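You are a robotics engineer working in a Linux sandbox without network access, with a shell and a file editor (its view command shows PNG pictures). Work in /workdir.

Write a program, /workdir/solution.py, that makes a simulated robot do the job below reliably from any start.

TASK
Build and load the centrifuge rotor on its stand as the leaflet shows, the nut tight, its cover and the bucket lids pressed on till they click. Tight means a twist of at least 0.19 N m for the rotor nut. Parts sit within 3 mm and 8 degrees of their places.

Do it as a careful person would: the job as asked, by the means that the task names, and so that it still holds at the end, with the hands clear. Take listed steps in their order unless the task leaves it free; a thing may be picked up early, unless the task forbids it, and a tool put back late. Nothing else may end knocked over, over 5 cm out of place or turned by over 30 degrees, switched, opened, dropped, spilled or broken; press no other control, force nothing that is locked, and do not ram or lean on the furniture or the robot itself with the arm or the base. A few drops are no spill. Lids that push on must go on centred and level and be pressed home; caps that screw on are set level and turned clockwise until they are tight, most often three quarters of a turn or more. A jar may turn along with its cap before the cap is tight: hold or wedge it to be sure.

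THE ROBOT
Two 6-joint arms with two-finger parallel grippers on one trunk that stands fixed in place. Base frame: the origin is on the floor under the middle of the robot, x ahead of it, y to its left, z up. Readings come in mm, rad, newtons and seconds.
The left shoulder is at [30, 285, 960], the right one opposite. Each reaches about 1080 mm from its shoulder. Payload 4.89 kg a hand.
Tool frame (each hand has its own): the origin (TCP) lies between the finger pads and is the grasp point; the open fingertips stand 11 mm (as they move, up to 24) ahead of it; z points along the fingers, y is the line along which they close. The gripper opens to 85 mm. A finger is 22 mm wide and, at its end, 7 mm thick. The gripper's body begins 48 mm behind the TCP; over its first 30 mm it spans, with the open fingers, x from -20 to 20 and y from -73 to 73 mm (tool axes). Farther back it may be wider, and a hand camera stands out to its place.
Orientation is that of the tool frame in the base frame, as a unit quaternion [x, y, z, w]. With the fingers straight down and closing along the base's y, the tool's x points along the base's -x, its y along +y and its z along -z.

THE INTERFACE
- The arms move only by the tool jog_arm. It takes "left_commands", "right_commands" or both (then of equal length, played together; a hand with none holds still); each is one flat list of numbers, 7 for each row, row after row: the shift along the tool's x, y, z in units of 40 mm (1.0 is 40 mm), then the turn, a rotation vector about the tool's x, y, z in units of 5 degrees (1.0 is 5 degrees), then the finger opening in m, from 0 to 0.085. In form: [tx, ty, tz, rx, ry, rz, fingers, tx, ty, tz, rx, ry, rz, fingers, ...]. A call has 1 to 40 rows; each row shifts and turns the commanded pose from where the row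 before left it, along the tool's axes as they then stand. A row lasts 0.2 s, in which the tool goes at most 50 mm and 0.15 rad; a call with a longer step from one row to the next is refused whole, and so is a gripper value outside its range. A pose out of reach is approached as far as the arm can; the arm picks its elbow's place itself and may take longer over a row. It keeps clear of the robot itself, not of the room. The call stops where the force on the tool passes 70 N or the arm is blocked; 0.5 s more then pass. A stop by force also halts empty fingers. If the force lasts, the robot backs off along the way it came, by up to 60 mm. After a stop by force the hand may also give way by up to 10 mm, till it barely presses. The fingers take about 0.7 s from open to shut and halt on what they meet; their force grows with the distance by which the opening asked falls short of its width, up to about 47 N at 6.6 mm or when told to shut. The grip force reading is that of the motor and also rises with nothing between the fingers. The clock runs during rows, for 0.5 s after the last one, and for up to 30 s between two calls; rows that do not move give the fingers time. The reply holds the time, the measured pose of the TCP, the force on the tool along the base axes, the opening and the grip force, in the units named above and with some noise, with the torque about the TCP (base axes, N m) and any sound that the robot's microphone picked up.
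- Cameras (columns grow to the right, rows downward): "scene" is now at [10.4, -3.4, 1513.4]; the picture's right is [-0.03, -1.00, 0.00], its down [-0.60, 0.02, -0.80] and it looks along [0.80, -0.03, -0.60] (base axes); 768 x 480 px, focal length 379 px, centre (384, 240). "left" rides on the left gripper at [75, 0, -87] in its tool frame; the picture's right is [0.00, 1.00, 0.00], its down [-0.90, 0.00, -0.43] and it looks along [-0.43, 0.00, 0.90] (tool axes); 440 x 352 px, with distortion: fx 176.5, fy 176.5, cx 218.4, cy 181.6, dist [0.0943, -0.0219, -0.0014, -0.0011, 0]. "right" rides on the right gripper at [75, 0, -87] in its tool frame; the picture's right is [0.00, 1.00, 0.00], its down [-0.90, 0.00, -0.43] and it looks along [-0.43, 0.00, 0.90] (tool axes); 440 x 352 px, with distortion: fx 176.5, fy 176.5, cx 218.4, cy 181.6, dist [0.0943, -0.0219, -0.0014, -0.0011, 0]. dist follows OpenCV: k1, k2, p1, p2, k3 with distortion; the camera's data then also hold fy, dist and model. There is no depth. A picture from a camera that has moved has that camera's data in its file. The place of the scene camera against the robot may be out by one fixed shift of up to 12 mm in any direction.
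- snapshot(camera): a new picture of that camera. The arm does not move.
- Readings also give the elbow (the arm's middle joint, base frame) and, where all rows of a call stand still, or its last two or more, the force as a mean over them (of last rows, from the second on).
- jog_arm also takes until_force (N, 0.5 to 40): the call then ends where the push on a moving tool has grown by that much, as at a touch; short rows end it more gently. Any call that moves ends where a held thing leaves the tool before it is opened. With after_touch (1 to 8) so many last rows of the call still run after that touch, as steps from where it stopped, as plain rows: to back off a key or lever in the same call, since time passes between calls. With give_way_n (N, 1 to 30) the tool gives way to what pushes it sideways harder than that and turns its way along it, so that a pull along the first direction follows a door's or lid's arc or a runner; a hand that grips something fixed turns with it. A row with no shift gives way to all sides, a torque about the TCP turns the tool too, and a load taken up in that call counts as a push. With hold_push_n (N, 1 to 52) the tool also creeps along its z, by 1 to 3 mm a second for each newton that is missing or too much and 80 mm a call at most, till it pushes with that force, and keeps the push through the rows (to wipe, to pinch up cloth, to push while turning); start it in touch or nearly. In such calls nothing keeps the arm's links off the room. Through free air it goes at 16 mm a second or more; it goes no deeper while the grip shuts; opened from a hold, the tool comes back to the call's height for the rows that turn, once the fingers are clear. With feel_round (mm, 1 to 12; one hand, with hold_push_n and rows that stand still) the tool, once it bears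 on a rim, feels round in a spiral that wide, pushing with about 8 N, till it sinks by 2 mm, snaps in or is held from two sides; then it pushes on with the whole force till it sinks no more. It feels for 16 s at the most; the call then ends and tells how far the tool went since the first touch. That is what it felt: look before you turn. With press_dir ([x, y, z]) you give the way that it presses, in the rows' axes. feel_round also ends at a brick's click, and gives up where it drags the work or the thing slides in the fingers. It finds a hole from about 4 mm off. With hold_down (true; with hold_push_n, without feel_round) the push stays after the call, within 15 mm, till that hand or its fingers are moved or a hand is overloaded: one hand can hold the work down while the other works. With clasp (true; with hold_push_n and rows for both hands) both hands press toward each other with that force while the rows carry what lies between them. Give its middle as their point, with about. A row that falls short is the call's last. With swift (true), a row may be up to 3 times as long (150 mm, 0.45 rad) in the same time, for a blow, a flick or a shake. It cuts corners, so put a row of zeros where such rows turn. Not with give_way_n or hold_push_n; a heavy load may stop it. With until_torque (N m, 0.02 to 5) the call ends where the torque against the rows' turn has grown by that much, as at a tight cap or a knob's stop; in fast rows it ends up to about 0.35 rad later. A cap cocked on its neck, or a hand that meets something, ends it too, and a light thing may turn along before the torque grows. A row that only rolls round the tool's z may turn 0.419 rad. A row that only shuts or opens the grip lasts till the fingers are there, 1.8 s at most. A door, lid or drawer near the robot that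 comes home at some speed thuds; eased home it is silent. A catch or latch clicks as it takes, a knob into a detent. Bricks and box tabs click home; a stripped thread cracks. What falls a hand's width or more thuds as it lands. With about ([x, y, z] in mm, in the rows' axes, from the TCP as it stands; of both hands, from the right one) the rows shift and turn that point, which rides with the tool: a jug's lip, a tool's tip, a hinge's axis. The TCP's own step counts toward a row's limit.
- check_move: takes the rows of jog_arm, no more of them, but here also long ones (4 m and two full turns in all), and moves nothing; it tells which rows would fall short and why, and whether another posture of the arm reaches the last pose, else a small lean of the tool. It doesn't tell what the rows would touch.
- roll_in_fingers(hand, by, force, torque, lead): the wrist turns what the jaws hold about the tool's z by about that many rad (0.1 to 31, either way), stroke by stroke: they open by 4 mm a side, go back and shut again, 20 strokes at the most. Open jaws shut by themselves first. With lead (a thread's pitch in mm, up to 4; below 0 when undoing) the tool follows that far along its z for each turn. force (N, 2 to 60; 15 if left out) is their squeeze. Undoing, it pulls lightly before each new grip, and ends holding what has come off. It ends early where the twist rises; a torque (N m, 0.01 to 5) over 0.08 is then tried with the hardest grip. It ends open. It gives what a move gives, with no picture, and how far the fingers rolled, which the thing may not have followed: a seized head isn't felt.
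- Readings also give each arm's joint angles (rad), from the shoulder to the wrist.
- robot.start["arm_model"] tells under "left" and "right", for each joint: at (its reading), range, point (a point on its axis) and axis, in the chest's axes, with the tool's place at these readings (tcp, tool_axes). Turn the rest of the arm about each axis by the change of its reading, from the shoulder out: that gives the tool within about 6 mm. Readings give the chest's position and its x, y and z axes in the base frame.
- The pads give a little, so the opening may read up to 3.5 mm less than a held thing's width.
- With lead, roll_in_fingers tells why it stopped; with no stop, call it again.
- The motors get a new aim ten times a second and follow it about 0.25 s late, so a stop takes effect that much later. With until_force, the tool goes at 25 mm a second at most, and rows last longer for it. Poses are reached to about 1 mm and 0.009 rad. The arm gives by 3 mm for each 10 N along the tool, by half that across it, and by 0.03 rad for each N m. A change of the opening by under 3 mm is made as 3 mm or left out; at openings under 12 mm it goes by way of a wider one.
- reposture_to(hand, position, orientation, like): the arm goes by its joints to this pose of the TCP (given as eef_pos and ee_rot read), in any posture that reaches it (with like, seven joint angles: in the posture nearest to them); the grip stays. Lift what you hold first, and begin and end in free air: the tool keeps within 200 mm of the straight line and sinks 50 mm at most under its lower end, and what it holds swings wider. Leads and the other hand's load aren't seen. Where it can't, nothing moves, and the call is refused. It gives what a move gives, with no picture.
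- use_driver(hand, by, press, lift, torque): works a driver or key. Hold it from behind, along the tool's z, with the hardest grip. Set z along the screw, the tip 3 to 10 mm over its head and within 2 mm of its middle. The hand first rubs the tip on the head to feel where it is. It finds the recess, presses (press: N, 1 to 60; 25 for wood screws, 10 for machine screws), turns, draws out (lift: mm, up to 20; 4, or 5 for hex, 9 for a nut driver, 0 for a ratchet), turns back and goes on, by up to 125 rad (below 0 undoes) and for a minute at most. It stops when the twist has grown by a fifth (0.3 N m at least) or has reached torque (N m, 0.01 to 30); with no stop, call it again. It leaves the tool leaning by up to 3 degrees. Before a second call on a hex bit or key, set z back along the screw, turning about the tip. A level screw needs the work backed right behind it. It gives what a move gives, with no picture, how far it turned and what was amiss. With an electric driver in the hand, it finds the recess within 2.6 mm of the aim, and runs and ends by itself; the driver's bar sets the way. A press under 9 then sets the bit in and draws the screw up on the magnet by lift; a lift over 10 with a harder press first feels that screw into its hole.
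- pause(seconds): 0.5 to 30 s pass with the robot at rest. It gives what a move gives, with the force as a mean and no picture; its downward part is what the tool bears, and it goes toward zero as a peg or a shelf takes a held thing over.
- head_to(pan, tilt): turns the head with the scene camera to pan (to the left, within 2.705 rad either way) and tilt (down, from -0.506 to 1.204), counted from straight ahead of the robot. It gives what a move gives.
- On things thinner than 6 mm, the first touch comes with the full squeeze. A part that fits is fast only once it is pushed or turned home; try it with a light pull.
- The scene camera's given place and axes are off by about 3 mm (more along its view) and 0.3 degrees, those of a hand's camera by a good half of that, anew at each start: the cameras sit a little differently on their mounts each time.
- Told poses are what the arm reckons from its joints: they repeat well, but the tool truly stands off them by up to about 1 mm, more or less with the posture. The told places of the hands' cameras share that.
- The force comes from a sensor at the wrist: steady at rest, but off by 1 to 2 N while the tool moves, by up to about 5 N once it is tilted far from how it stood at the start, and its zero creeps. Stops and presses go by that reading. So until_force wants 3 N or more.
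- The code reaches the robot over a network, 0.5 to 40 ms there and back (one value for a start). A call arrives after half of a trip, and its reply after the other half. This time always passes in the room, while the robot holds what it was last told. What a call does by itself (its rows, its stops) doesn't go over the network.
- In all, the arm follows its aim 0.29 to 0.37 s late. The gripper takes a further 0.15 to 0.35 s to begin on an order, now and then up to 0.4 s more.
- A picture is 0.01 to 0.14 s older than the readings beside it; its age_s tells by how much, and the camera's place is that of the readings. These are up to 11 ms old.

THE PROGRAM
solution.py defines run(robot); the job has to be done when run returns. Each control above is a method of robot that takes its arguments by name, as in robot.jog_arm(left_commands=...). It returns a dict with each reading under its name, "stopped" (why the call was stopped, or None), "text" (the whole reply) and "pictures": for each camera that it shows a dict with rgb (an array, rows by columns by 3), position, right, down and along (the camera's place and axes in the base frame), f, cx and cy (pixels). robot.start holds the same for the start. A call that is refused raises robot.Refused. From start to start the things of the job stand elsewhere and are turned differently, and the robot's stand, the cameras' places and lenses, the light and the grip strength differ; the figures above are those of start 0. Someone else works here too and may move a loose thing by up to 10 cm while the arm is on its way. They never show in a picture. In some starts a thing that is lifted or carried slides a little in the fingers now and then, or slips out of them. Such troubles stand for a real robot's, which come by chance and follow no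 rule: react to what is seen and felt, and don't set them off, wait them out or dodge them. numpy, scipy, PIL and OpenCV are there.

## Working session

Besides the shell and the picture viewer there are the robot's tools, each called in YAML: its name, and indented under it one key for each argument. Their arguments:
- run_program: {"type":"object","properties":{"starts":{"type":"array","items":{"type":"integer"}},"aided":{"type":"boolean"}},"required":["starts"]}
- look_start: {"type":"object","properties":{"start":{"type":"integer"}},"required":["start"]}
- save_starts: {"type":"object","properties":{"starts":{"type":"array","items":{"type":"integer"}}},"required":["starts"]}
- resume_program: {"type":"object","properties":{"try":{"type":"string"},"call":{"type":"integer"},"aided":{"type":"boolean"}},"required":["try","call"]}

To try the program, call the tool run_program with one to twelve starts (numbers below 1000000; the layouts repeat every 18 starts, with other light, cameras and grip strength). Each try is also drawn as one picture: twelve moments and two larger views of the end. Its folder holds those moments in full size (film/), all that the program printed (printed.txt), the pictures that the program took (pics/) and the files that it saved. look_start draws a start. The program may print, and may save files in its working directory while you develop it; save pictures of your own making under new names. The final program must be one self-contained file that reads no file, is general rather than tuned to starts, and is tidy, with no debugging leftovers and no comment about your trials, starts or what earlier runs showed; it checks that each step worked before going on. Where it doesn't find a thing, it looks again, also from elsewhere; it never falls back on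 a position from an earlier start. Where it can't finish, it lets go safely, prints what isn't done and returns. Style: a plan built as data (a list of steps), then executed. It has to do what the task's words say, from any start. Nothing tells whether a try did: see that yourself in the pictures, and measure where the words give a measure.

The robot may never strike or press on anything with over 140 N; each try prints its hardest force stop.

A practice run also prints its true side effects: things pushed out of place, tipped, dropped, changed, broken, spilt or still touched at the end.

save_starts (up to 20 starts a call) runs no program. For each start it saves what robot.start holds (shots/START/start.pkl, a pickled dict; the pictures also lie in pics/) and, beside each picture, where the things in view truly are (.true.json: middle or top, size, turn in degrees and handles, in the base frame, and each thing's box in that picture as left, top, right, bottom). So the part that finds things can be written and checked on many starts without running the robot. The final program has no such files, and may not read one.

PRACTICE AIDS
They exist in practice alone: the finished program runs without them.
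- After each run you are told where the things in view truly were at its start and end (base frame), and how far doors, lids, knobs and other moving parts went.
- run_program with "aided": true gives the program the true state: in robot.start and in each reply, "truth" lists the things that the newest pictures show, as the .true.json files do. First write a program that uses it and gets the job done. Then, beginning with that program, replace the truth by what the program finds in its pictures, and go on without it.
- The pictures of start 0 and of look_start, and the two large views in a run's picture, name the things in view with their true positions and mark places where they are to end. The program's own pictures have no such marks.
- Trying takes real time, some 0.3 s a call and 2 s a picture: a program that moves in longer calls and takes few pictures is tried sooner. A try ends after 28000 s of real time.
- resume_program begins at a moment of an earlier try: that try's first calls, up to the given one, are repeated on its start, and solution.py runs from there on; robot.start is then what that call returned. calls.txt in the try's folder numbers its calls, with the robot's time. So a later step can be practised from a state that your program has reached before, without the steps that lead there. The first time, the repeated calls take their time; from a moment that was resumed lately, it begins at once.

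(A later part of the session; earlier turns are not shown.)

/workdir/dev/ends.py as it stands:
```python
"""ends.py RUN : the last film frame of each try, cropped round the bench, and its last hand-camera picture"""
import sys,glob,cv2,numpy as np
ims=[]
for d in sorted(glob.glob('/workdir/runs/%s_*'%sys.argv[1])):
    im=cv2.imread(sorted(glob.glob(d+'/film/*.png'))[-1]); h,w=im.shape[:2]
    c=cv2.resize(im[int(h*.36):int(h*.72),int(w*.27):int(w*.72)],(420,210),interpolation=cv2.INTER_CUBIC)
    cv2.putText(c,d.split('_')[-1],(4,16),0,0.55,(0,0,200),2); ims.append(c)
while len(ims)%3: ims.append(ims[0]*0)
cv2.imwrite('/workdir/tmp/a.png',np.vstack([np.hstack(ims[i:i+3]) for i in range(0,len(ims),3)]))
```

run_program:
  starts: [148,149,150,151,152,153,154,155,156,157,158,159]

```text
start 148: the program ran to its end; ended at 1179 s after 456 calls; force stops 0; side effects: none; picture: runs/067_start148/film.png
truly, at the start (base frame, mm): centrifuge rotor middle [717.0, 296.0, 916.0], turned -92.0 degrees; clamp washer middle [745.0, 174.0, 903.0], turned -119.0 degrees; rotor bucket middle [865.0, -117.0, 939.0], turned -62.0 degrees; tube sleeve middle [780.0, -129.0, 923.0], turned -84.0 degrees; crude oil tube middle [941.0, 349.0, 956.0], turned -116.0 degrees; rotor bucket middle [883.0, -206.0, 939.0], turned -88.0 degrees; tube sleeve middle [773.0, -228.0, 923.0], turned -57.0 degrees; crude oil tube middle [917.0, 298.0, 956.0], turned -116.0 degrees; rotor bucket middle [884.0, -290.0, 939.0], turned -90.0 degrees; tube sleeve middle [771.0, -299.0, 923.0], turned -103.0 degrees; crude oil tube middle [893.0, 248.0, 956.0], turned -116.0 degrees; rotor bucket middle [891.0, -426.0, 939.0], turned -93.0 degrees; tube sleeve middle [796.0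, -375.0, 923.0], turned -111.0 degrees; crude oil tube middle [869.0, 197.0, 956.0], turned -116.0 degrees; rotor nut middle [638.0, 44.0, 910.0], turned -111.0 degrees; nut cover middle [703.0, 50.0, 906.0], turned -77.0 degrees
truly, at the end (base frame, mm): centrifuge rotor middle [820.0, 50.0, 982.0], turned -90.0 degrees; clamp washer middle [820.0, 50.0, 1001.0], turned -118.0 degrees; rotor bucket middle [886.0, 51.0, 961.0], turned 0.0 degrees; crude oil tube middle [819.0, -15.0, 979.0], turned -172.0 degrees; rotor bucket middle [821.0, 116.0, 961.0], turned -90.0 degrees; crude oil tube middle [755.0, 51.0, 979.0], turned -135.0 degrees; rotor bucket middle [820.0, -15.0, 961.0], turned -89.0 degrees; tube sleeve middle [820.0, -15.0, 985.0], turned -81.0 degrees; rotor bucket middle [754.0, 50.0, 961.0], turned 1.0 degrees; tube sleeve middle [755.0, 50.0, 985.0], turned -75.0 degrees; rotor nut middle [820.0, 50.0, 1015.0], turned -108.0 degrees; nut cover middle [820.0, 50.0, 1025.0], turned -71.0 degrees; bucket lid middle [886.0, 51.0, 1014.0], turned -80.0 degrees; bucket lid middle [821.0, 116.0, 1014.0], turned -108.0 degrees; bucket lid middle [820.0, -15.0, 1014.0], turned -52.0 degrees; bucket lid middle [754.0, 50.0, 1014.0], turned -79.0 degrees
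cover: the cover is not where it was
All parts are fitted.

start 149: the program ran to its end; ended at 1101 s after 449 calls; force stops 0; side effects: none; picture: runs/067_start149/film.png
truly, at the start (base frame, mm): centrifuge rotor middle [692.0, 346.0, 916.0], turned -95.0 degrees; clamp washer middle [596.0, 53.0, 903.0], turned -58.0 degrees; rotor bucket middle [894.0, -113.0, 939.0], turned -107.0 degrees; tube sleeve middle [761.0, -116.0, 923.0], turned -55.0 degrees; crude oil tube middle [901.0, 451.0, 956.0], turned -112.0 degrees; rotor bucket middle [859.0, -224.0, 939.0], turned -102.0 degrees; tube sleeve middle [749.0, -224.0, 923.0], turned -105.0 degrees; crude oil tube middle [881.0, 399.0, 956.0], turned -112.0 degrees; rotor bucket middle [963.0, -207.0, 939.0], turned -117.0 degrees; tube sleeve middle [760.0, -301.0, 923.0], turned -77.0 degrees; crude oil tube middle [860.0, 347.0, 956.0], turned -112.0 degrees; rotor bucket middle [969.0, -394.0, 939.0], turned -94.0 degrees; tube sleeve middle [766.0, -394.0, 923.0], turned -122.0 degrees; crude oil tube middle [840.0, 295.0, 956.0], turned -112.0 degrees; rotor nut middle [672.0, 179.0, 910.0], turned -62.0 degrees; nut cover middle [627.0, -41.0, 906.0], turned -58.0 degrees
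truly, at the end (base frame, mm): centrifuge rotor middle [820.0, 50.0, 982.0], turned -90.0 degrees; clamp washer middle [820.0, 50.0, 1001.0], turned -51.0 degrees; rotor bucket middle [886.0, 51.0, 961.0], turned 180.0 degrees; crude oil tube middle [818.0, -15.0, 979.0], turned -162.0 degrees; rotor bucket middle [819.0, -16.0, 961.0], turned -90.0 degrees; crude oil tube middle [753.0, 48.0, 979.0], turned -141.0 degrees; rotor bucket middle [821.0, 115.0, 961.0], turned -90.0 degrees; tube sleeve middle [819.0, -16.0, 985.0], turned -56.0 degrees; rotor bucket middle [754.0, 49.0, 961.0], turned -1.0 degrees; tube sleeve middle [754.0, 49.0, 985.0], turned -95.0 degrees; rotor nut middle [820.0, 50.0, 1015.0], turned -71.0 degrees; nut cover middle [820.0, 50.0, 1025.0], turned -58.0 degrees; bucket lid middle [886.0, 51.0, 1014.0], turned -53.0 degrees; bucket lid middle [821.0, 115.0, 1014.0], turned -81.0 degrees; bucket lid middle [754.0, 49.0, 1014.0], turned -58.0 degrees; bucket lid middle [819.0, -16.0, 1014.0], turned -117.0 degrees
All parts are fitted.

start 150: the program ran to its end; ended at 1114 s after 446 calls; force stops 0; side effects: none; picture: runs/067_start150/film.png
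truly, at the start (base frame, mm): centrifuge rotor middle [697.0, 346.0, 916.0], turned -101.0 degrees; clamp washer middle [670.0, 140.0, 903.0], turned -124.0 degrees; rotor bucket middle [865.0, -95.0, 939.0], turned -57.0 degrees; tube sleeve middle [712.0, -121.0, 923.0], turned -66.0 degrees; crude oil tube middle [932.0, 395.0, 956.0], turned -110.0 degrees; rotor bucket middle [859.0, -190.0, 939.0], turned -101.0 degrees; tube sleeve middle [780.0, -230.0, 923.0], turned -88.0 degrees; crude oil tube middle [913.0, 342.0, 956.0], turned -110.0 degrees; rotor bucket middle [868.0, -278.0, 939.0], turned -101.0 degrees; tube sleeve middle [773.0, -297.0, 923.0], turned -58.0 degrees; crude oil tube middle [895.0, 289.0, 956.0], turned -110.0 degrees; rotor bucket middle [982.0, -385.0, 939.0], turned -106.0 degrees; tube sleeve middle [749.0, -412.0, 923.0], turned -65.0 degrees; crude oil tube middle [876.0, 237.0, 956.0], turned -110.0 degrees; rotor nut middle [594.0, 44.0, 910.0], turned -106.0 degrees; nut cover middle [620.0, -18.0, 906.0], turned -89.0 degrees
truly, at the end (base frame, mm): centrifuge rotor middle [820.0, 50.0, 982.0], turned -89.0 degrees; clamp washer middle [820.0, 50.0, 1001.0], turned -134.0 degrees; rotor bucket middle [887.0, 50.0, 961.0], turned 1.0 degrees; crude oil tube middle [754.0, 51.0, 979.0], turned -140.0 degrees; rotor bucket middle [819.0, 117.0, 961.0], turned -89.0 degrees; crude oil tube middle [820.0, -17.0, 979.0], turned -170.0 degrees; rotor bucket middle [821.0, -16.0, 961.0], turned -89.0 degrees; tube sleeve middle [821.0, -17.0, 985.0], turned -39.0 degrees; rotor bucket middle [754.0, 50.0, 961.0], turned -1.0 degrees; tube sleeve middle [754.0, 50.0, 985.0], turned -33.0 degrees; rotor nut middle [820.0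, 50.0, 1015.0], turned -95.0 degrees; nut cover middle [820.0, 50.0, 1025.0], turned -79.0 degrees; bucket lid middle [887.0, 50.0, 1014.0], turned -87.0 degrees; bucket lid middle [819.0, 117.0, 1014.0], turned -59.0 degrees; bucket lid middle [821.0, -16.0, 1014.0], turned -98.0 degrees; bucket lid middle [754.0, 50.0, 1014.0], turned -36.0 degrees
sleeve for fork 1: the sleeve is not where it was
All parts are fitted.

start 151: the program ran to its end; ended at 1154 s after 439 calls; force stops 0; side effects: none; picture: runs/067_start151/film.png
truly, at the start (base frame, mm): centrifuge rotor middle [703.0, 262.0, 916.0], turned -93.0 degrees; clamp washer middle [590.0, 84.0, 903.0], turned -78.0 degrees; rotor bucket middle [876.0, -138.0, 939.0], turned -71.0 degrees; tube sleeve middle [727.0, -137.0, 923.0], turned -84.0 degrees; crude oil tube middle [930.0, 411.0, 956.0], turned -117.0 degrees; rotor bucket middle [892.0, -208.0, 939.0], turned -93.0 degrees; tube sleeve middle [732.0, -220.0, 923.0], turned -81.0 degrees; crude oil tube middle [905.0, 361.0, 956.0], turned -117.0 degrees; rotor bucket middle [861.0, -300.0, 939.0], turned -111.0 degrees; tube sleeve middle [808.0, -210.0, 923.0], turned -84.0 degrees; crude oil tube middle [879.0, 311.0, 956.0], turned -117.0 degrees; rotor bucket middle [957.0, -312.0, 939.0], turned -109.0 degrees; tube sleeve middle [853.0, -397.0, 923.0], turned -127.0 degrees; crude oil tube middle [854.0, 261.0, 956.0], turned -117.0 degrees; rotor nut middle [690.0, -1.0, 910.0], turned -96.0 degrees; nut cover middle [612.0, -22.0, 906.0], turned -53.0 degrees
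truly, at the end (base frame, mm): centrifuge rotor middle [820.0, 50.0, 982.0], turned -90.0 degrees; clamp washer middle [820.0, 50.0, 1001.0], turned -78.0 degrees; rotor bucket middle [887.0, 50.0, 961.0], turned 0.0 degrees; crude oil tube middle [754.0, 50.0, 979.0], turned -147.0 degrees; rotor bucket middle [819.0, 116.0, 961.0], turned -90.0 degrees; tube sleeve middle [818.0, -16.0, 985.0], turned -67.0 degrees; crude oil tube middle [818.0, -16.0, 979.0], turned -157.0 degrees; rotor bucket middle [819.0, -17.0, 961.0], turned -90.0 degrees; rotor bucket middle [754.0, 51.0, 961.0], turned -1.0 degrees; tube sleeve middle [754.0, 50.0, 985.0], turned -95.0 degrees; rotor nut middle [820.0, 50.0, 1015.0], turned -94.0 degrees; nut cover middle [820.0, 50.0, 1025.0], turned -32.0 degrees; bucket lid middle [887.0, 50.0, 1014.0], turned -58.0 degrees; bucket lid middle [819.0, 116.0, 1014.0], turned -96.0 degrees; bucket lid middle [819.0, -17.0, 1014.0], turned -48.0 degrees; bucket lid middle [754.0, 51.0, 1014.0], turned -92.0 degrees
All parts are fitted.

start 152: the program ran to its end; ended at 1077 s after 433 calls; force stops 0; side effects: none; picture: runs/067_start152/film.png
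truly, at the start (base frame, mm): centrifuge rotor middle [700.0, 318.0, 916.0], turned -61.0 degrees; clamp washer middle [641.0, 122.0, 903.0], turned -76.0 degrees; rotor bucket middle [844.0, -120.0, 939.0], turned -121.0 degrees; tube sleeve middle [762.0, -99.0, 923.0], turned -97.0 degrees; crude oil tube middle [929.0, 379.0, 956.0], turned -113.0 degrees; rotor bucket middle [956.0, -228.0, 939.0], turned -87.0 degrees; tube sleeve middle [759.0, -207.0, 923.0], turned -97.0 degrees; crude oil tube middle [907.0, 328.0, 956.0], turned -113.0 degrees; rotor bucket middle [934.0, -309.0, 939.0], turned -91.0 degrees; tube sleeve middle [759.0, -316.0, 923.0], turned -76.0 degrees; crude oil tube middle [885.0, 276.0, 956.0], turned -113.0 degrees; rotor bucket middle [855.0, -397.0, 939.0], turned -67.0 degrees; tube sleeve middle [663.0, -369.0, 923.0], turned -61.0 degrees; crude oil tube middle [863.0, 225.0, 956.0], turned -113.0 degrees; rotor nut middle [605.0, 35.0, 910.0], turned -115.0 degrees; nut cover middle [635.0, -16.0, 906.0], turned -88.0 degrees
truly, at the end (base frame, mm): centrifuge rotor middle [820.0, 50.0, 982.0], turned -90.0 degrees; clamp washer middle [820.0, 50.0, 1001.0], turned -76.0 degrees; rotor bucket middle [886.0, 50.0, 961.0], turned 180.0 degrees; crude oil tube middle [818.0, -16.0, 979.0], turned -164.0 degrees; rotor bucket middle [820.0, 116.0, 961.0], turned -90.0 degrees; crude oil tube middle [752.0, 50.0, 979.0], turned -134.0 degrees; rotor bucket middle [819.0, -16.0, 961.0], turned -90.0 degrees; tube sleeve middle [753.0, 50.0, 985.0], turned -54.0 degrees; rotor bucket middle [753.0, 50.0, 961.0], turned 0.0 degrees; tube sleeve middle [819.0, -16.0, 985.0], turned -29.0 degrees; rotor nut middle [820.0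, 50.0, 1015.0], turned -94.0 degrees; nut cover middle [820.0, 50.0, 1025.0], turned -78.0 degrees; bucket lid middle [886.0, 50.0, 1014.0], turned -87.0 degrees; bucket lid middle [820.0, 116.0, 1014.0], turned -62.0 degrees; bucket lid middle [819.0, -16.0, 1014.0], turned -61.0 degrees; bucket lid middle [753.0, 50.0, 1014.0], turned -52.0 degrees
All parts are fitted.

start 153: the program ran to its end; ended at 1096 s after 433 calls; force stops 0; side effects: none; picture: runs/067_start153/film.png
truly, at the start (base frame, mm): centrifuge rotor middle [686.0, 344.0, 916.0], turned -83.0 degrees; clamp washer middle [633.0, 110.0, 903.0], turned -63.0 degrees; rotor bucket middle [880.0, -126.0, 939.0], turned -111.0 degrees; tube sleeve middle [728.0, -71.0, 923.0], turned -83.0 degrees; crude oil tube middle [869.0, 419.0, 956.0], turned -92.0 degrees; rotor bucket middle [852.0, -205.0, 939.0], turned -101.0 degrees; tube sleeve middle [738.0, -183.0, 923.0], turned -86.0 degrees; crude oil tube middle [867.0, 363.0, 956.0], turned -92.0 degrees; rotor bucket middle [958.0, -267.0, 939.0], turned -120.0 degrees; tube sleeve middle [686.0, -284.0, 923.0], turned -114.0 degrees; crude oil tube middle [865.0, 307.0, 956.0], turned -92.0 degrees; rotor bucket middle [849.0, -345.0, 939.0], turned -127.0 degrees; tube sleeve middle [770.0, -272.0, 923.0], turned -101.0 degrees; crude oil tube middle [863.0, 251.0, 956.0], turned -92.0 degrees; rotor nut middle [696.0, 103.0, 910.0], turned -77.0 degrees; nut cover middle [616.0, 11.0, 906.0], turned -53.0 degrees
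truly, at the end (base frame, mm): centrifuge rotor middle [820.0, 50.0, 982.0], turned -90.0 degrees; clamp washer middle [820.0, 50.0, 1001.0], turned -61.0 degrees; rotor bucket middle [886.0, 51.0, 961.0], turned -180.0 degrees; crude oil tube middle [754.0, 48.0, 979.0], turned -122.0 degrees; rotor bucket middle [820.0, -15.0, 961.0], turned -90.0 degrees; crude oil tube middle [819.0, -15.0, 979.0], turned -82.0 degrees; rotor bucket middle [819.0, 117.0, 961.0], turned -90.0 degrees; tube sleeve middle [819.0, -15.0, 985.0], turned -91.0 degrees; rotor bucket middle [755.0, 49.0, 961.0], turned -180.0 degrees; tube sleeve middle [754.0, 49.0, 985.0], turned -77.0 degrees; rotor nut middle [820.0, 50.0, 1015.0], turned -59.0 degrees; nut cover middle [820.0, 50.0, 1025.0], turned -43.0 degrees; bucket lid middle [886.0, 51.0, 1014.0], turned -78.0 degrees; bucket lid middle [819.0, 117.0, 1014.0], turned -94.0 degrees; bucket lid middle [755.0, 49.0, 1014.0], turned -54.0 degrees; bucket lid middle [820.0, -15.0, 1014.0], turned -82.0 degrees
All parts are fitted.

start 154: the program ran to its end; ended at 1111 s after 435 calls; force stops 0; side effects: none; picture: runs/067_start154/film.png
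truly, at the start (base frame, mm): centrifuge rotor middle [697.0, 284.0, 916.0], turned -80.0 degrees; clamp washer middle [674.0, 68.0, 903.0], turned -97.0 degrees; rotor bucket middle [938.0, -100.0, 939.0], turned -79.0 degrees; tube sleeve middle [835.0, -132.0, 923.0], turned -117.0 degrees; crude oil tube middle [846.0, 369.0, 956.0], turned -61.0 degrees; rotor bucket middle [884.0, -227.0, 939.0], turned -84.0 degrees; tube sleeve middle [764.0, -107.0, 923.0], turned -93.0 degrees; crude oil tube middle [873.0, 320.0, 956.0], turned -61.0 degrees; rotor bucket middle [893.0, -305.0, 939.0], turned -67.0 degrees; tube sleeve middle [759.0, -193.0, 923.0], turned -69.0 degrees; crude oil tube middle [900.0, 271.0, 956.0], turned -61.0 degrees; rotor bucket middle [904.0, -396.0, 939.0], turned -76.0 degrees; tube sleeve middle [718.0, -321.0, 923.0], turned -104.0 degrees; crude oil tube middle [927.0, 222.0, 956.0], turned -61.0 degrees; rotor nut middle [695.0, 129.0, 910.0], turned -93.0 degrees; nut cover middle [600.0, -57.0, 906.0], turned -124.0 degrees
truly, at the end (base frame, mm): centrifuge rotor middle [820.0, 50.0, 982.0], turned -90.0 degrees; clamp washer middle [820.0, 50.0, 1001.0], turned -99.0 degrees; rotor bucket middle [820.0, 117.0, 961.0], turned -90.0 degrees; rotor bucket middle [820.0, -15.0, 961.0], turned -90.0 degrees; tube sleeve middle [820.0, 117.0, 985.0], turned -74.0 degrees; crude oil tube middle [819.0, -14.0, 979.0], turned -82.0 degrees; rotor bucket middle [886.0, 50.0, 961.0], turned 0.0 degrees; tube sleeve middle [819.0, -14.0, 985.0], turned -69.0 degrees; crude oil tube middle [820.0, 117.0, 979.0], turned -62.0 degrees; rotor bucket middle [754.0, 50.0, 961.0], turned 1.0 degrees; rotor nut middle [820.0, 50.0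, 1015.0], turned -95.0 degrees; nut cover middle [820.0, 50.0, 1025.0], turned -114.0 degrees; bucket lid middle [886.0, 50.0, 1014.0], turned -96.0 degrees; bucket lid middle [820.0, 117.0, 1014.0], turned -67.0 degrees; bucket lid middle [820.0, -15.0, 1014.0], turned -64.0 degrees; bucket lid middle [754.0, 50.0, 1014.0], turned -56.0 degrees
rotor: the rotor is not where it was
All parts are fitted.

start 155: the program ran to its end; ended at 1287 s after 491 calls; force stops 0; side effects: none; picture: runs/067_start155/film.png
truly, at the start (base frame, mm): centrifuge rotor middle [705.0, 308.0, 916.0], turned -104.0 degrees; clamp washer middle [644.0, 88.0, 903.0], turned -87.0 degrees; rotor bucket middle [871.0, -99.0, 939.0], turned -72.0 degrees; tube sleeve middle [692.0, -36.0, 923.0], turned -71.0 degrees; crude oil tube middle [891.0, 369.0, 956.0], turned -101.0 degrees; rotor bucket middle [879.0, -215.0, 939.0], turned -115.0 degrees; tube sleeve middle [660.0, -189.0, 923.0], turned -56.0 degrees; crude oil tube middle [881.0, 314.0, 956.0], turned -101.0 degrees; rotor bucket middle [991.0, -262.0, 939.0], turned -82.0 degrees; tube sleeve middle [879.0, -295.0, 923.0], turned -66.0 degrees; crude oil tube middle [871.0, 259.0, 956.0], turned -101.0 degrees; rotor bucket middle [1002.0, -359.0, 939.0], turned -136.0 degrees; tube sleeve middle [776.0, -321.0, 923.0], turned -89.0 degrees; crude oil tube middle [860.0, 204.0, 956.0], turned -101.0 degrees; rotor nut middle [720.0, 164.0, 910.0], turned -121.0 degrees; nut cover middle [671.0, 25.0, 906.0], turned -103.0 degrees
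truly, at the end (base frame, mm): centrifuge rotor middle [820.0, 50.0, 982.0], turned -90.0 degrees; clamp washer middle [820.0, 50.0, 1001.0], turned -96.0 degrees; rotor bucket middle [886.0, 50.0, 961.0], turned 0.0 degrees; crude oil tube middle [754.0, 51.0, 979.0], turned -130.0 degrees; rotor bucket middle [821.0, -16.0, 961.0], turned 90.0 degrees; crude oil tube middle [821.0, -18.0, 979.0], turned -170.0 degrees; rotor bucket middle [820.0, 117.0, 961.0], turned -90.0 degrees; tube sleeve middle [821.0, -17.0, 985.0], turned -47.0 degrees; rotor bucket middle [754.0, 50.0, 961.0], turned 179.0 degrees; tube sleeve middle [754.0, 50.0, 985.0], turned -69.0 degrees; rotor nut middle [820.0, 50.0, 1015.0], turned -133.0 degrees; nut cover middle [820.0, 50.0, 1025.0], turned -93.0 degrees; bucket lid middle [820.0, 117.0, 1014.0], turned -100.0 degrees; bucket lid middle [886.0, 50.0, 1014.0], turned -59.0 degrees; bucket lid middle [821.0, -16.0, 1014.0], turned -33.0 degrees; bucket lid middle [754.0, 50.0, 1014.0], turned -63.0 degrees
bucket for fork 1: it has slipped out of the fingers
bucket for fork 2: the bucket is not where it was
All parts are fitted.

start 156: the program ran to its end; ended at 1125 s after 441 calls; force stops 0; side effects: none; picture: runs/067_start156/film.png
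truly, at the start (base frame, mm): centrifuge rotor middle [692.0, 266.0, 916.0], turned -66.0 degrees; clamp washer middle [684.0, 123.0, 903.0], turned -81.0 degrees; rotor bucket middle [862.0, -138.0, 939.0], turned -77.0 degrees; tube sleeve middle [695.0, -149.0, 923.0], turned -101.0 degrees; crude oil tube middle [870.0, 445.0, 956.0], turned -96.0 degrees; rotor bucket middle [953.0, -192.0, 939.0], turned -108.0 degrees; tube sleeve middle [769.0, -190.0, 923.0], turned -116.0 degrees; crude oil tube middle [864.0, 389.0, 956.0], turned -96.0 degrees; rotor bucket middle [932.0, -280.0, 939.0], turned -122.0 degrees; tube sleeve middle [850.0, -271.0, 923.0], turned -78.0 degrees; crude oil tube middle [858.0, 334.0, 956.0], turned -96.0 degrees; rotor bucket middle [911.0, -411.0, 939.0], turned -122.0 degrees; tube sleeve middle [819.0, -343.0, 923.0], turned -112.0 degrees; crude oil tube middle [852.0, 278.0, 956.0], turned -96.0 degrees; rotor nut middle [628.0, 48.0, 910.0], turned -60.0 degrees; nut cover middle [693.0, 34.0, 906.0], turned -70.0 degrees
truly, at the end (base frame, mm): centrifuge rotor middle [820.0, 50.0, 982.0], turned -89.0 degrees; clamp washer middle [820.0, 50.0, 1001.0], turned -81.0 degrees; rotor bucket middle [886.0, 50.0, 961.0], turned 1.0 degrees; crude oil tube middle [819.0, -16.0, 979.0], turned -166.0 degrees; rotor bucket middle [819.0, 117.0, 961.0], turned -90.0 degrees; crude oil tube middle [753.0, 50.0, 979.0], turned -125.0 degrees; rotor bucket middle [754.0, 49.0, 961.0], turned -178.0 degrees; tube sleeve middle [820.0, -16.0, 985.0], turned -56.0 degrees; rotor bucket middle [820.0, -16.0, 961.0], turned -89.0 degrees; tube sleeve middle [754.0, 50.0, 985.0], turned -80.0 degrees; rotor nut middle [820.0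, 50.0, 1015.0], turned -51.0 degrees; nut cover middle [820.0, 50.0, 1025.0], turned -51.0 degrees; bucket lid middle [819.0, 117.0, 1014.0], turned -107.0 degrees; bucket lid middle [887.0, 50.0, 1014.0], turned -46.0 degrees; bucket lid middle [820.0, -16.0, 1014.0], turned -62.0 degrees; bucket lid middle [754.0, 49.0, 1014.0], turned -85.0 degrees
rotor: the rotor is not where it was
All parts are fitted.

start 157: the program ran to its end; ended at 1410 s after 529 calls; force stops 0; side effects: none; picture: runs/067_start157/film.png
truly, at the start (base frame, mm): centrifuge rotor middle [693.0, 269.0, 916.0], turned -103.0 degrees; clamp washer middle [690.0, 41.0, 903.0], turned -94.0 degrees; rotor bucket middle [878.0, -121.0, 939.0], turned -46.0 degrees; tube sleeve middle [752.0, -125.0, 923.0], turned -114.0 degrees; crude oil tube middle [873.0, 395.0, 956.0], turned -68.0 degrees; rotor bucket middle [844.0, -205.0, 939.0], turned -104.0 degrees; tube sleeve middle [740.0, -229.0, 923.0], turned -100.0 degrees; crude oil tube middle [894.0, 343.0, 956.0], turned -68.0 degrees; rotor bucket middle [840.0, -275.0, 939.0], turned -89.0 degrees; tube sleeve middle [738.0, -315.0, 923.0], turned -104.0 degrees; crude oil tube middle [916.0, 291.0, 956.0], turned -68.0 degrees; rotor bucket middle [872.0, -399.0, 939.0], turned -101.0 degrees; tube sleeve middle [762.0, -425.0, 923.0], turned -74.0 degrees; crude oil tube middle [937.0, 240.0, 956.0], turned -68.0 degrees; rotor nut middle [727.0, -56.0, 910.0], turned -121.0 degrees; nut cover middle [659.0, -43.0, 906.0], turned -95.0 degrees
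truly, at the end (base frame, mm): centrifuge rotor middle [820.0, 50.0, 982.0], turned -90.0 degrees; clamp washer middle [820.0, 50.0, 1001.0], turned -93.0 degrees; rotor bucket middle [886.0, 50.0, 961.0], turned 0.0 degrees; crude oil tube middle [753.0, 49.0, 979.0], turned -97.0 degrees; rotor bucket middle [821.0, 117.0, 961.0], turned -90.0 degrees; rotor bucket middle [820.0, -16.0, 961.0], turned -90.0 degrees; tube sleeve middle [819.0, -15.0, 985.0], turned -86.0 degrees; crude oil tube middle [818.0, -15.0, 979.0], turned -87.0 degrees; rotor bucket middle [754.0, 49.0, 961.0], turned 0.0 degrees; tube sleeve middle [753.0, 49.0, 985.0], turned -45.0 degrees; rotor nut middle [820.0, 50.0, 1015.0], turned -51.0 degrees; nut cover middle [820.0, 50.0, 1025.0], turned -126.0 degrees; bucket lid middle [821.0, 117.0, 1014.0], turned -81.0 degrees; bucket lid middle [886.0, 50.0, 1014.0], turned -67.0 degrees; bucket lid middle [820.0, -16.0, 1014.0], turned -114.0 degrees; bucket lid middle [754.0, 49.0, 1014.0], turned -105.0 degrees
cover: the cover is not where it was
bucket for fork 2: it has slipped out of the fingers
All parts are fitted.

start 158: the program ran to its end; ended at 1196 s after 472 calls; force stops 0; side effects: none; picture: runs/067_start158/film.png
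truly, at the start (base frame, mm): centrifuge rotor middle [672.0, 288.0, 916.0], turned -88.0 degrees; clamp washer middle [596.0, 62.0, 903.0], turned -90.0 degrees; rotor bucket middle [873.0, -114.0, 939.0], turned -57.0 degrees; tube sleeve middle [684.0, -73.0, 923.0], turned -84.0 degrees; crude oil tube middle [855.0, 395.0, 956.0], turned -69.0 degrees; rotor bucket middle [973.0, -183.0, 939.0], turned -126.0 degrees; tube sleeve middle [763.0, -88.0, 923.0], turned -100.0 degrees; crude oil tube middle [875.0, 343.0, 956.0], turned -69.0 degrees; rotor bucket middle [932.0, -267.0, 939.0], turned -80.0 degrees; tube sleeve middle [770.0, -305.0, 923.0], turned -90.0 degrees; crude oil tube middle [895.0, 290.0, 956.0], turned -69.0 degrees; rotor bucket middle [843.0, -262.0, 939.0], turned -111.0 degrees; tube sleeve middle [869.0, -403.0, 923.0], turned -111.0 degrees; crude oil tube middle [914.0, 238.0, 956.0], turned -69.0 degrees; rotor nut middle [731.0, 163.0, 910.0], turned -83.0 degrees; nut cover middle [648.0, -16.0, 906.0], turned -61.0 degrees
truly, at the end (base frame, mm): centrifuge rotor middle [820.0, 50.0, 982.0], turned -89.0 degrees; clamp washer middle [820.0, 50.0, 1001.0], turned -89.0 degrees; rotor bucket middle [886.0, 52.0, 961.0], turned 1.0 degrees; crude oil tube middle [754.0, 51.0, 979.0], turned -96.0 degrees; rotor bucket middle [820.0, 117.0, 961.0], turned -89.0 degrees; crude oil tube middle [820.0, -16.0, 979.0], turned -68.0 degrees; rotor bucket middle [754.0, 50.0, 961.0], turned 2.0 degrees; tube sleeve middle [754.0, 50.0, 985.0], turned -68.0 degrees; rotor bucket middle [821.0, -16.0, 961.0], turned -89.0 degrees; tube sleeve middle [820.0, -16.0, 985.0], turned -89.0 degrees; rotor nut middle [820.0, 50.0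, 1015.0], turned -84.0 degrees; nut cover middle [820.0, 50.0, 1025.0], turned -50.0 degrees; bucket lid middle [886.0, 52.0, 1014.0], turned -73.0 degrees; bucket lid middle [820.0, 117.0, 1014.0], turned -62.0 degrees; bucket lid middle [821.0, -16.0, 1014.0], turned -100.0 degrees; bucket lid middle [754.0, 50.0, 1014.0], turned -32.0 degrees
rotor: the rotor is not where it was
sleeve for fork 3: it has slipped out of the fingers
All parts are fitted.

start 159: the program ran to its end; ended at 1096 s after 435 calls; force stops 0; side effects: none; picture: runs/067_start159/film.png
truly, at the start (base frame, mm): centrifuge rotor middle [705.0, 310.0, 916.0], turned -91.0 degrees; clamp washer middle [613.0, 159.0, 903.0], turned -102.0 degrees; rotor bucket middle [894.0, -114.0, 939.0], turned -67.0 degrees; tube sleeve middle [800.0, -87.0, 923.0], turned -68.0 degrees; crude oil tube middle [856.0, 458.0, 956.0], turned -85.0 degrees; rotor bucket middle [841.0, -206.0, 939.0], turned -104.0 degrees; tube sleeve middle [720.0, -212.0, 923.0], turned -94.0 degrees; crude oil tube middle [860.0, 402.0, 956.0], turned -85.0 degrees; rotor bucket middle [878.0, -293.0, 939.0], turned -117.0 degrees; tube sleeve middle [760.0, -279.0, 923.0], turned -93.0 degrees; crude oil tube middle [864.0, 346.0, 956.0], turned -85.0 degrees; rotor bucket middle [958.0, -385.0, 939.0], turned -87.0 degrees; tube sleeve middle [758.0, -411.0, 923.0], turned -57.0 degrees; crude oil tube middle [869.0, 291.0, 956.0], turned -85.0 degrees; rotor nut middle [670.0, 56.0, 910.0], turned -82.0 degrees; nut cover middle [597.0, -13.0, 906.0], turned -100.0 degrees
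truly, at the end (base frame, mm): centrifuge rotor middle [820.0, 50.0, 982.0], turned -89.0 degrees; clamp washer middle [820.0, 50.0, 1001.0], turned -96.0 degrees; rotor bucket middle [886.0, 50.0, 961.0], turned 1.0 degrees; crude oil tube middle [753.0, 51.0, 979.0], turned -114.0 degrees; rotor bucket middle [820.0, -16.0, 961.0], turned -89.0 degrees; rotor bucket middle [819.0, 116.0, 961.0], turned -89.0 degrees; rotor bucket middle [753.0, 50.0, 961.0], turned 1.0 degrees; tube sleeve middle [753.0, 50.0, 985.0], turned -25.0 degrees; rotor nut middle [820.0, 50.0, 1015.0], turned -81.0 degrees; nut cover middle [820.0, 50.0, 1025.0], turned -81.0 degrees; bucket lid middle [819.0, 116.0, 1014.0], turned -78.0 degrees; bucket lid middle [886.0, 50.0, 1014.0], turned -86.0 degrees; bucket lid middle [820.0, -16.0, 1014.0], turned -112.0 degrees; bucket lid middle [753.0, 50.0, 1014.0], turned -53.0 degrees
bucket for fork 2: the bucket is not where it was
All parts are fitted.
```

```bash
cd /workdir; cmp solution.py runs/067_start148/solution.py && echo "same file"; python3 dev/ends.py 067; grep -n "open(\|pickle\|truth\|aided" solution.py; cat runs/067_*/printed.txt | sort | uniq -c
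```

```text
same file
1261:            found = [sighting for sighting in found if self.in_the_open(kind.middle(sighting.pose))]
1289:    def in_the_open(self, place):
     12 All parts are fitted.
      1 bucket for fork 1: it has slipped out of the fingers
      1 bucket for fork 2: it has slipped out of the fingers
      2 bucket for fork 2: the bucket is not where it was
      2 cover: the cover is not where it was
      3 rotor: the rotor is not where it was
      1 sleeve for fork 1: the sleeve is not where it was
      1 sleeve for fork 3: it has slipped out of the fingers
```

View /workdir/tmp/a.png

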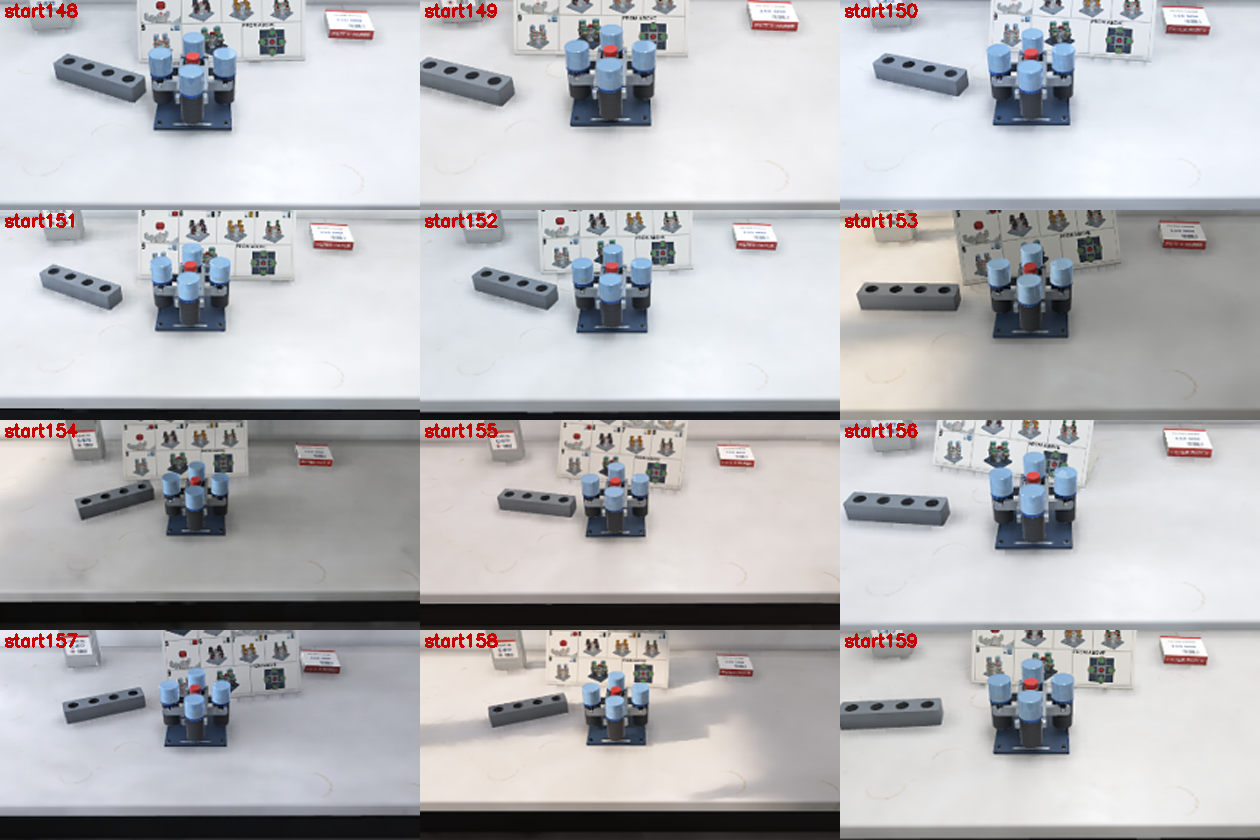

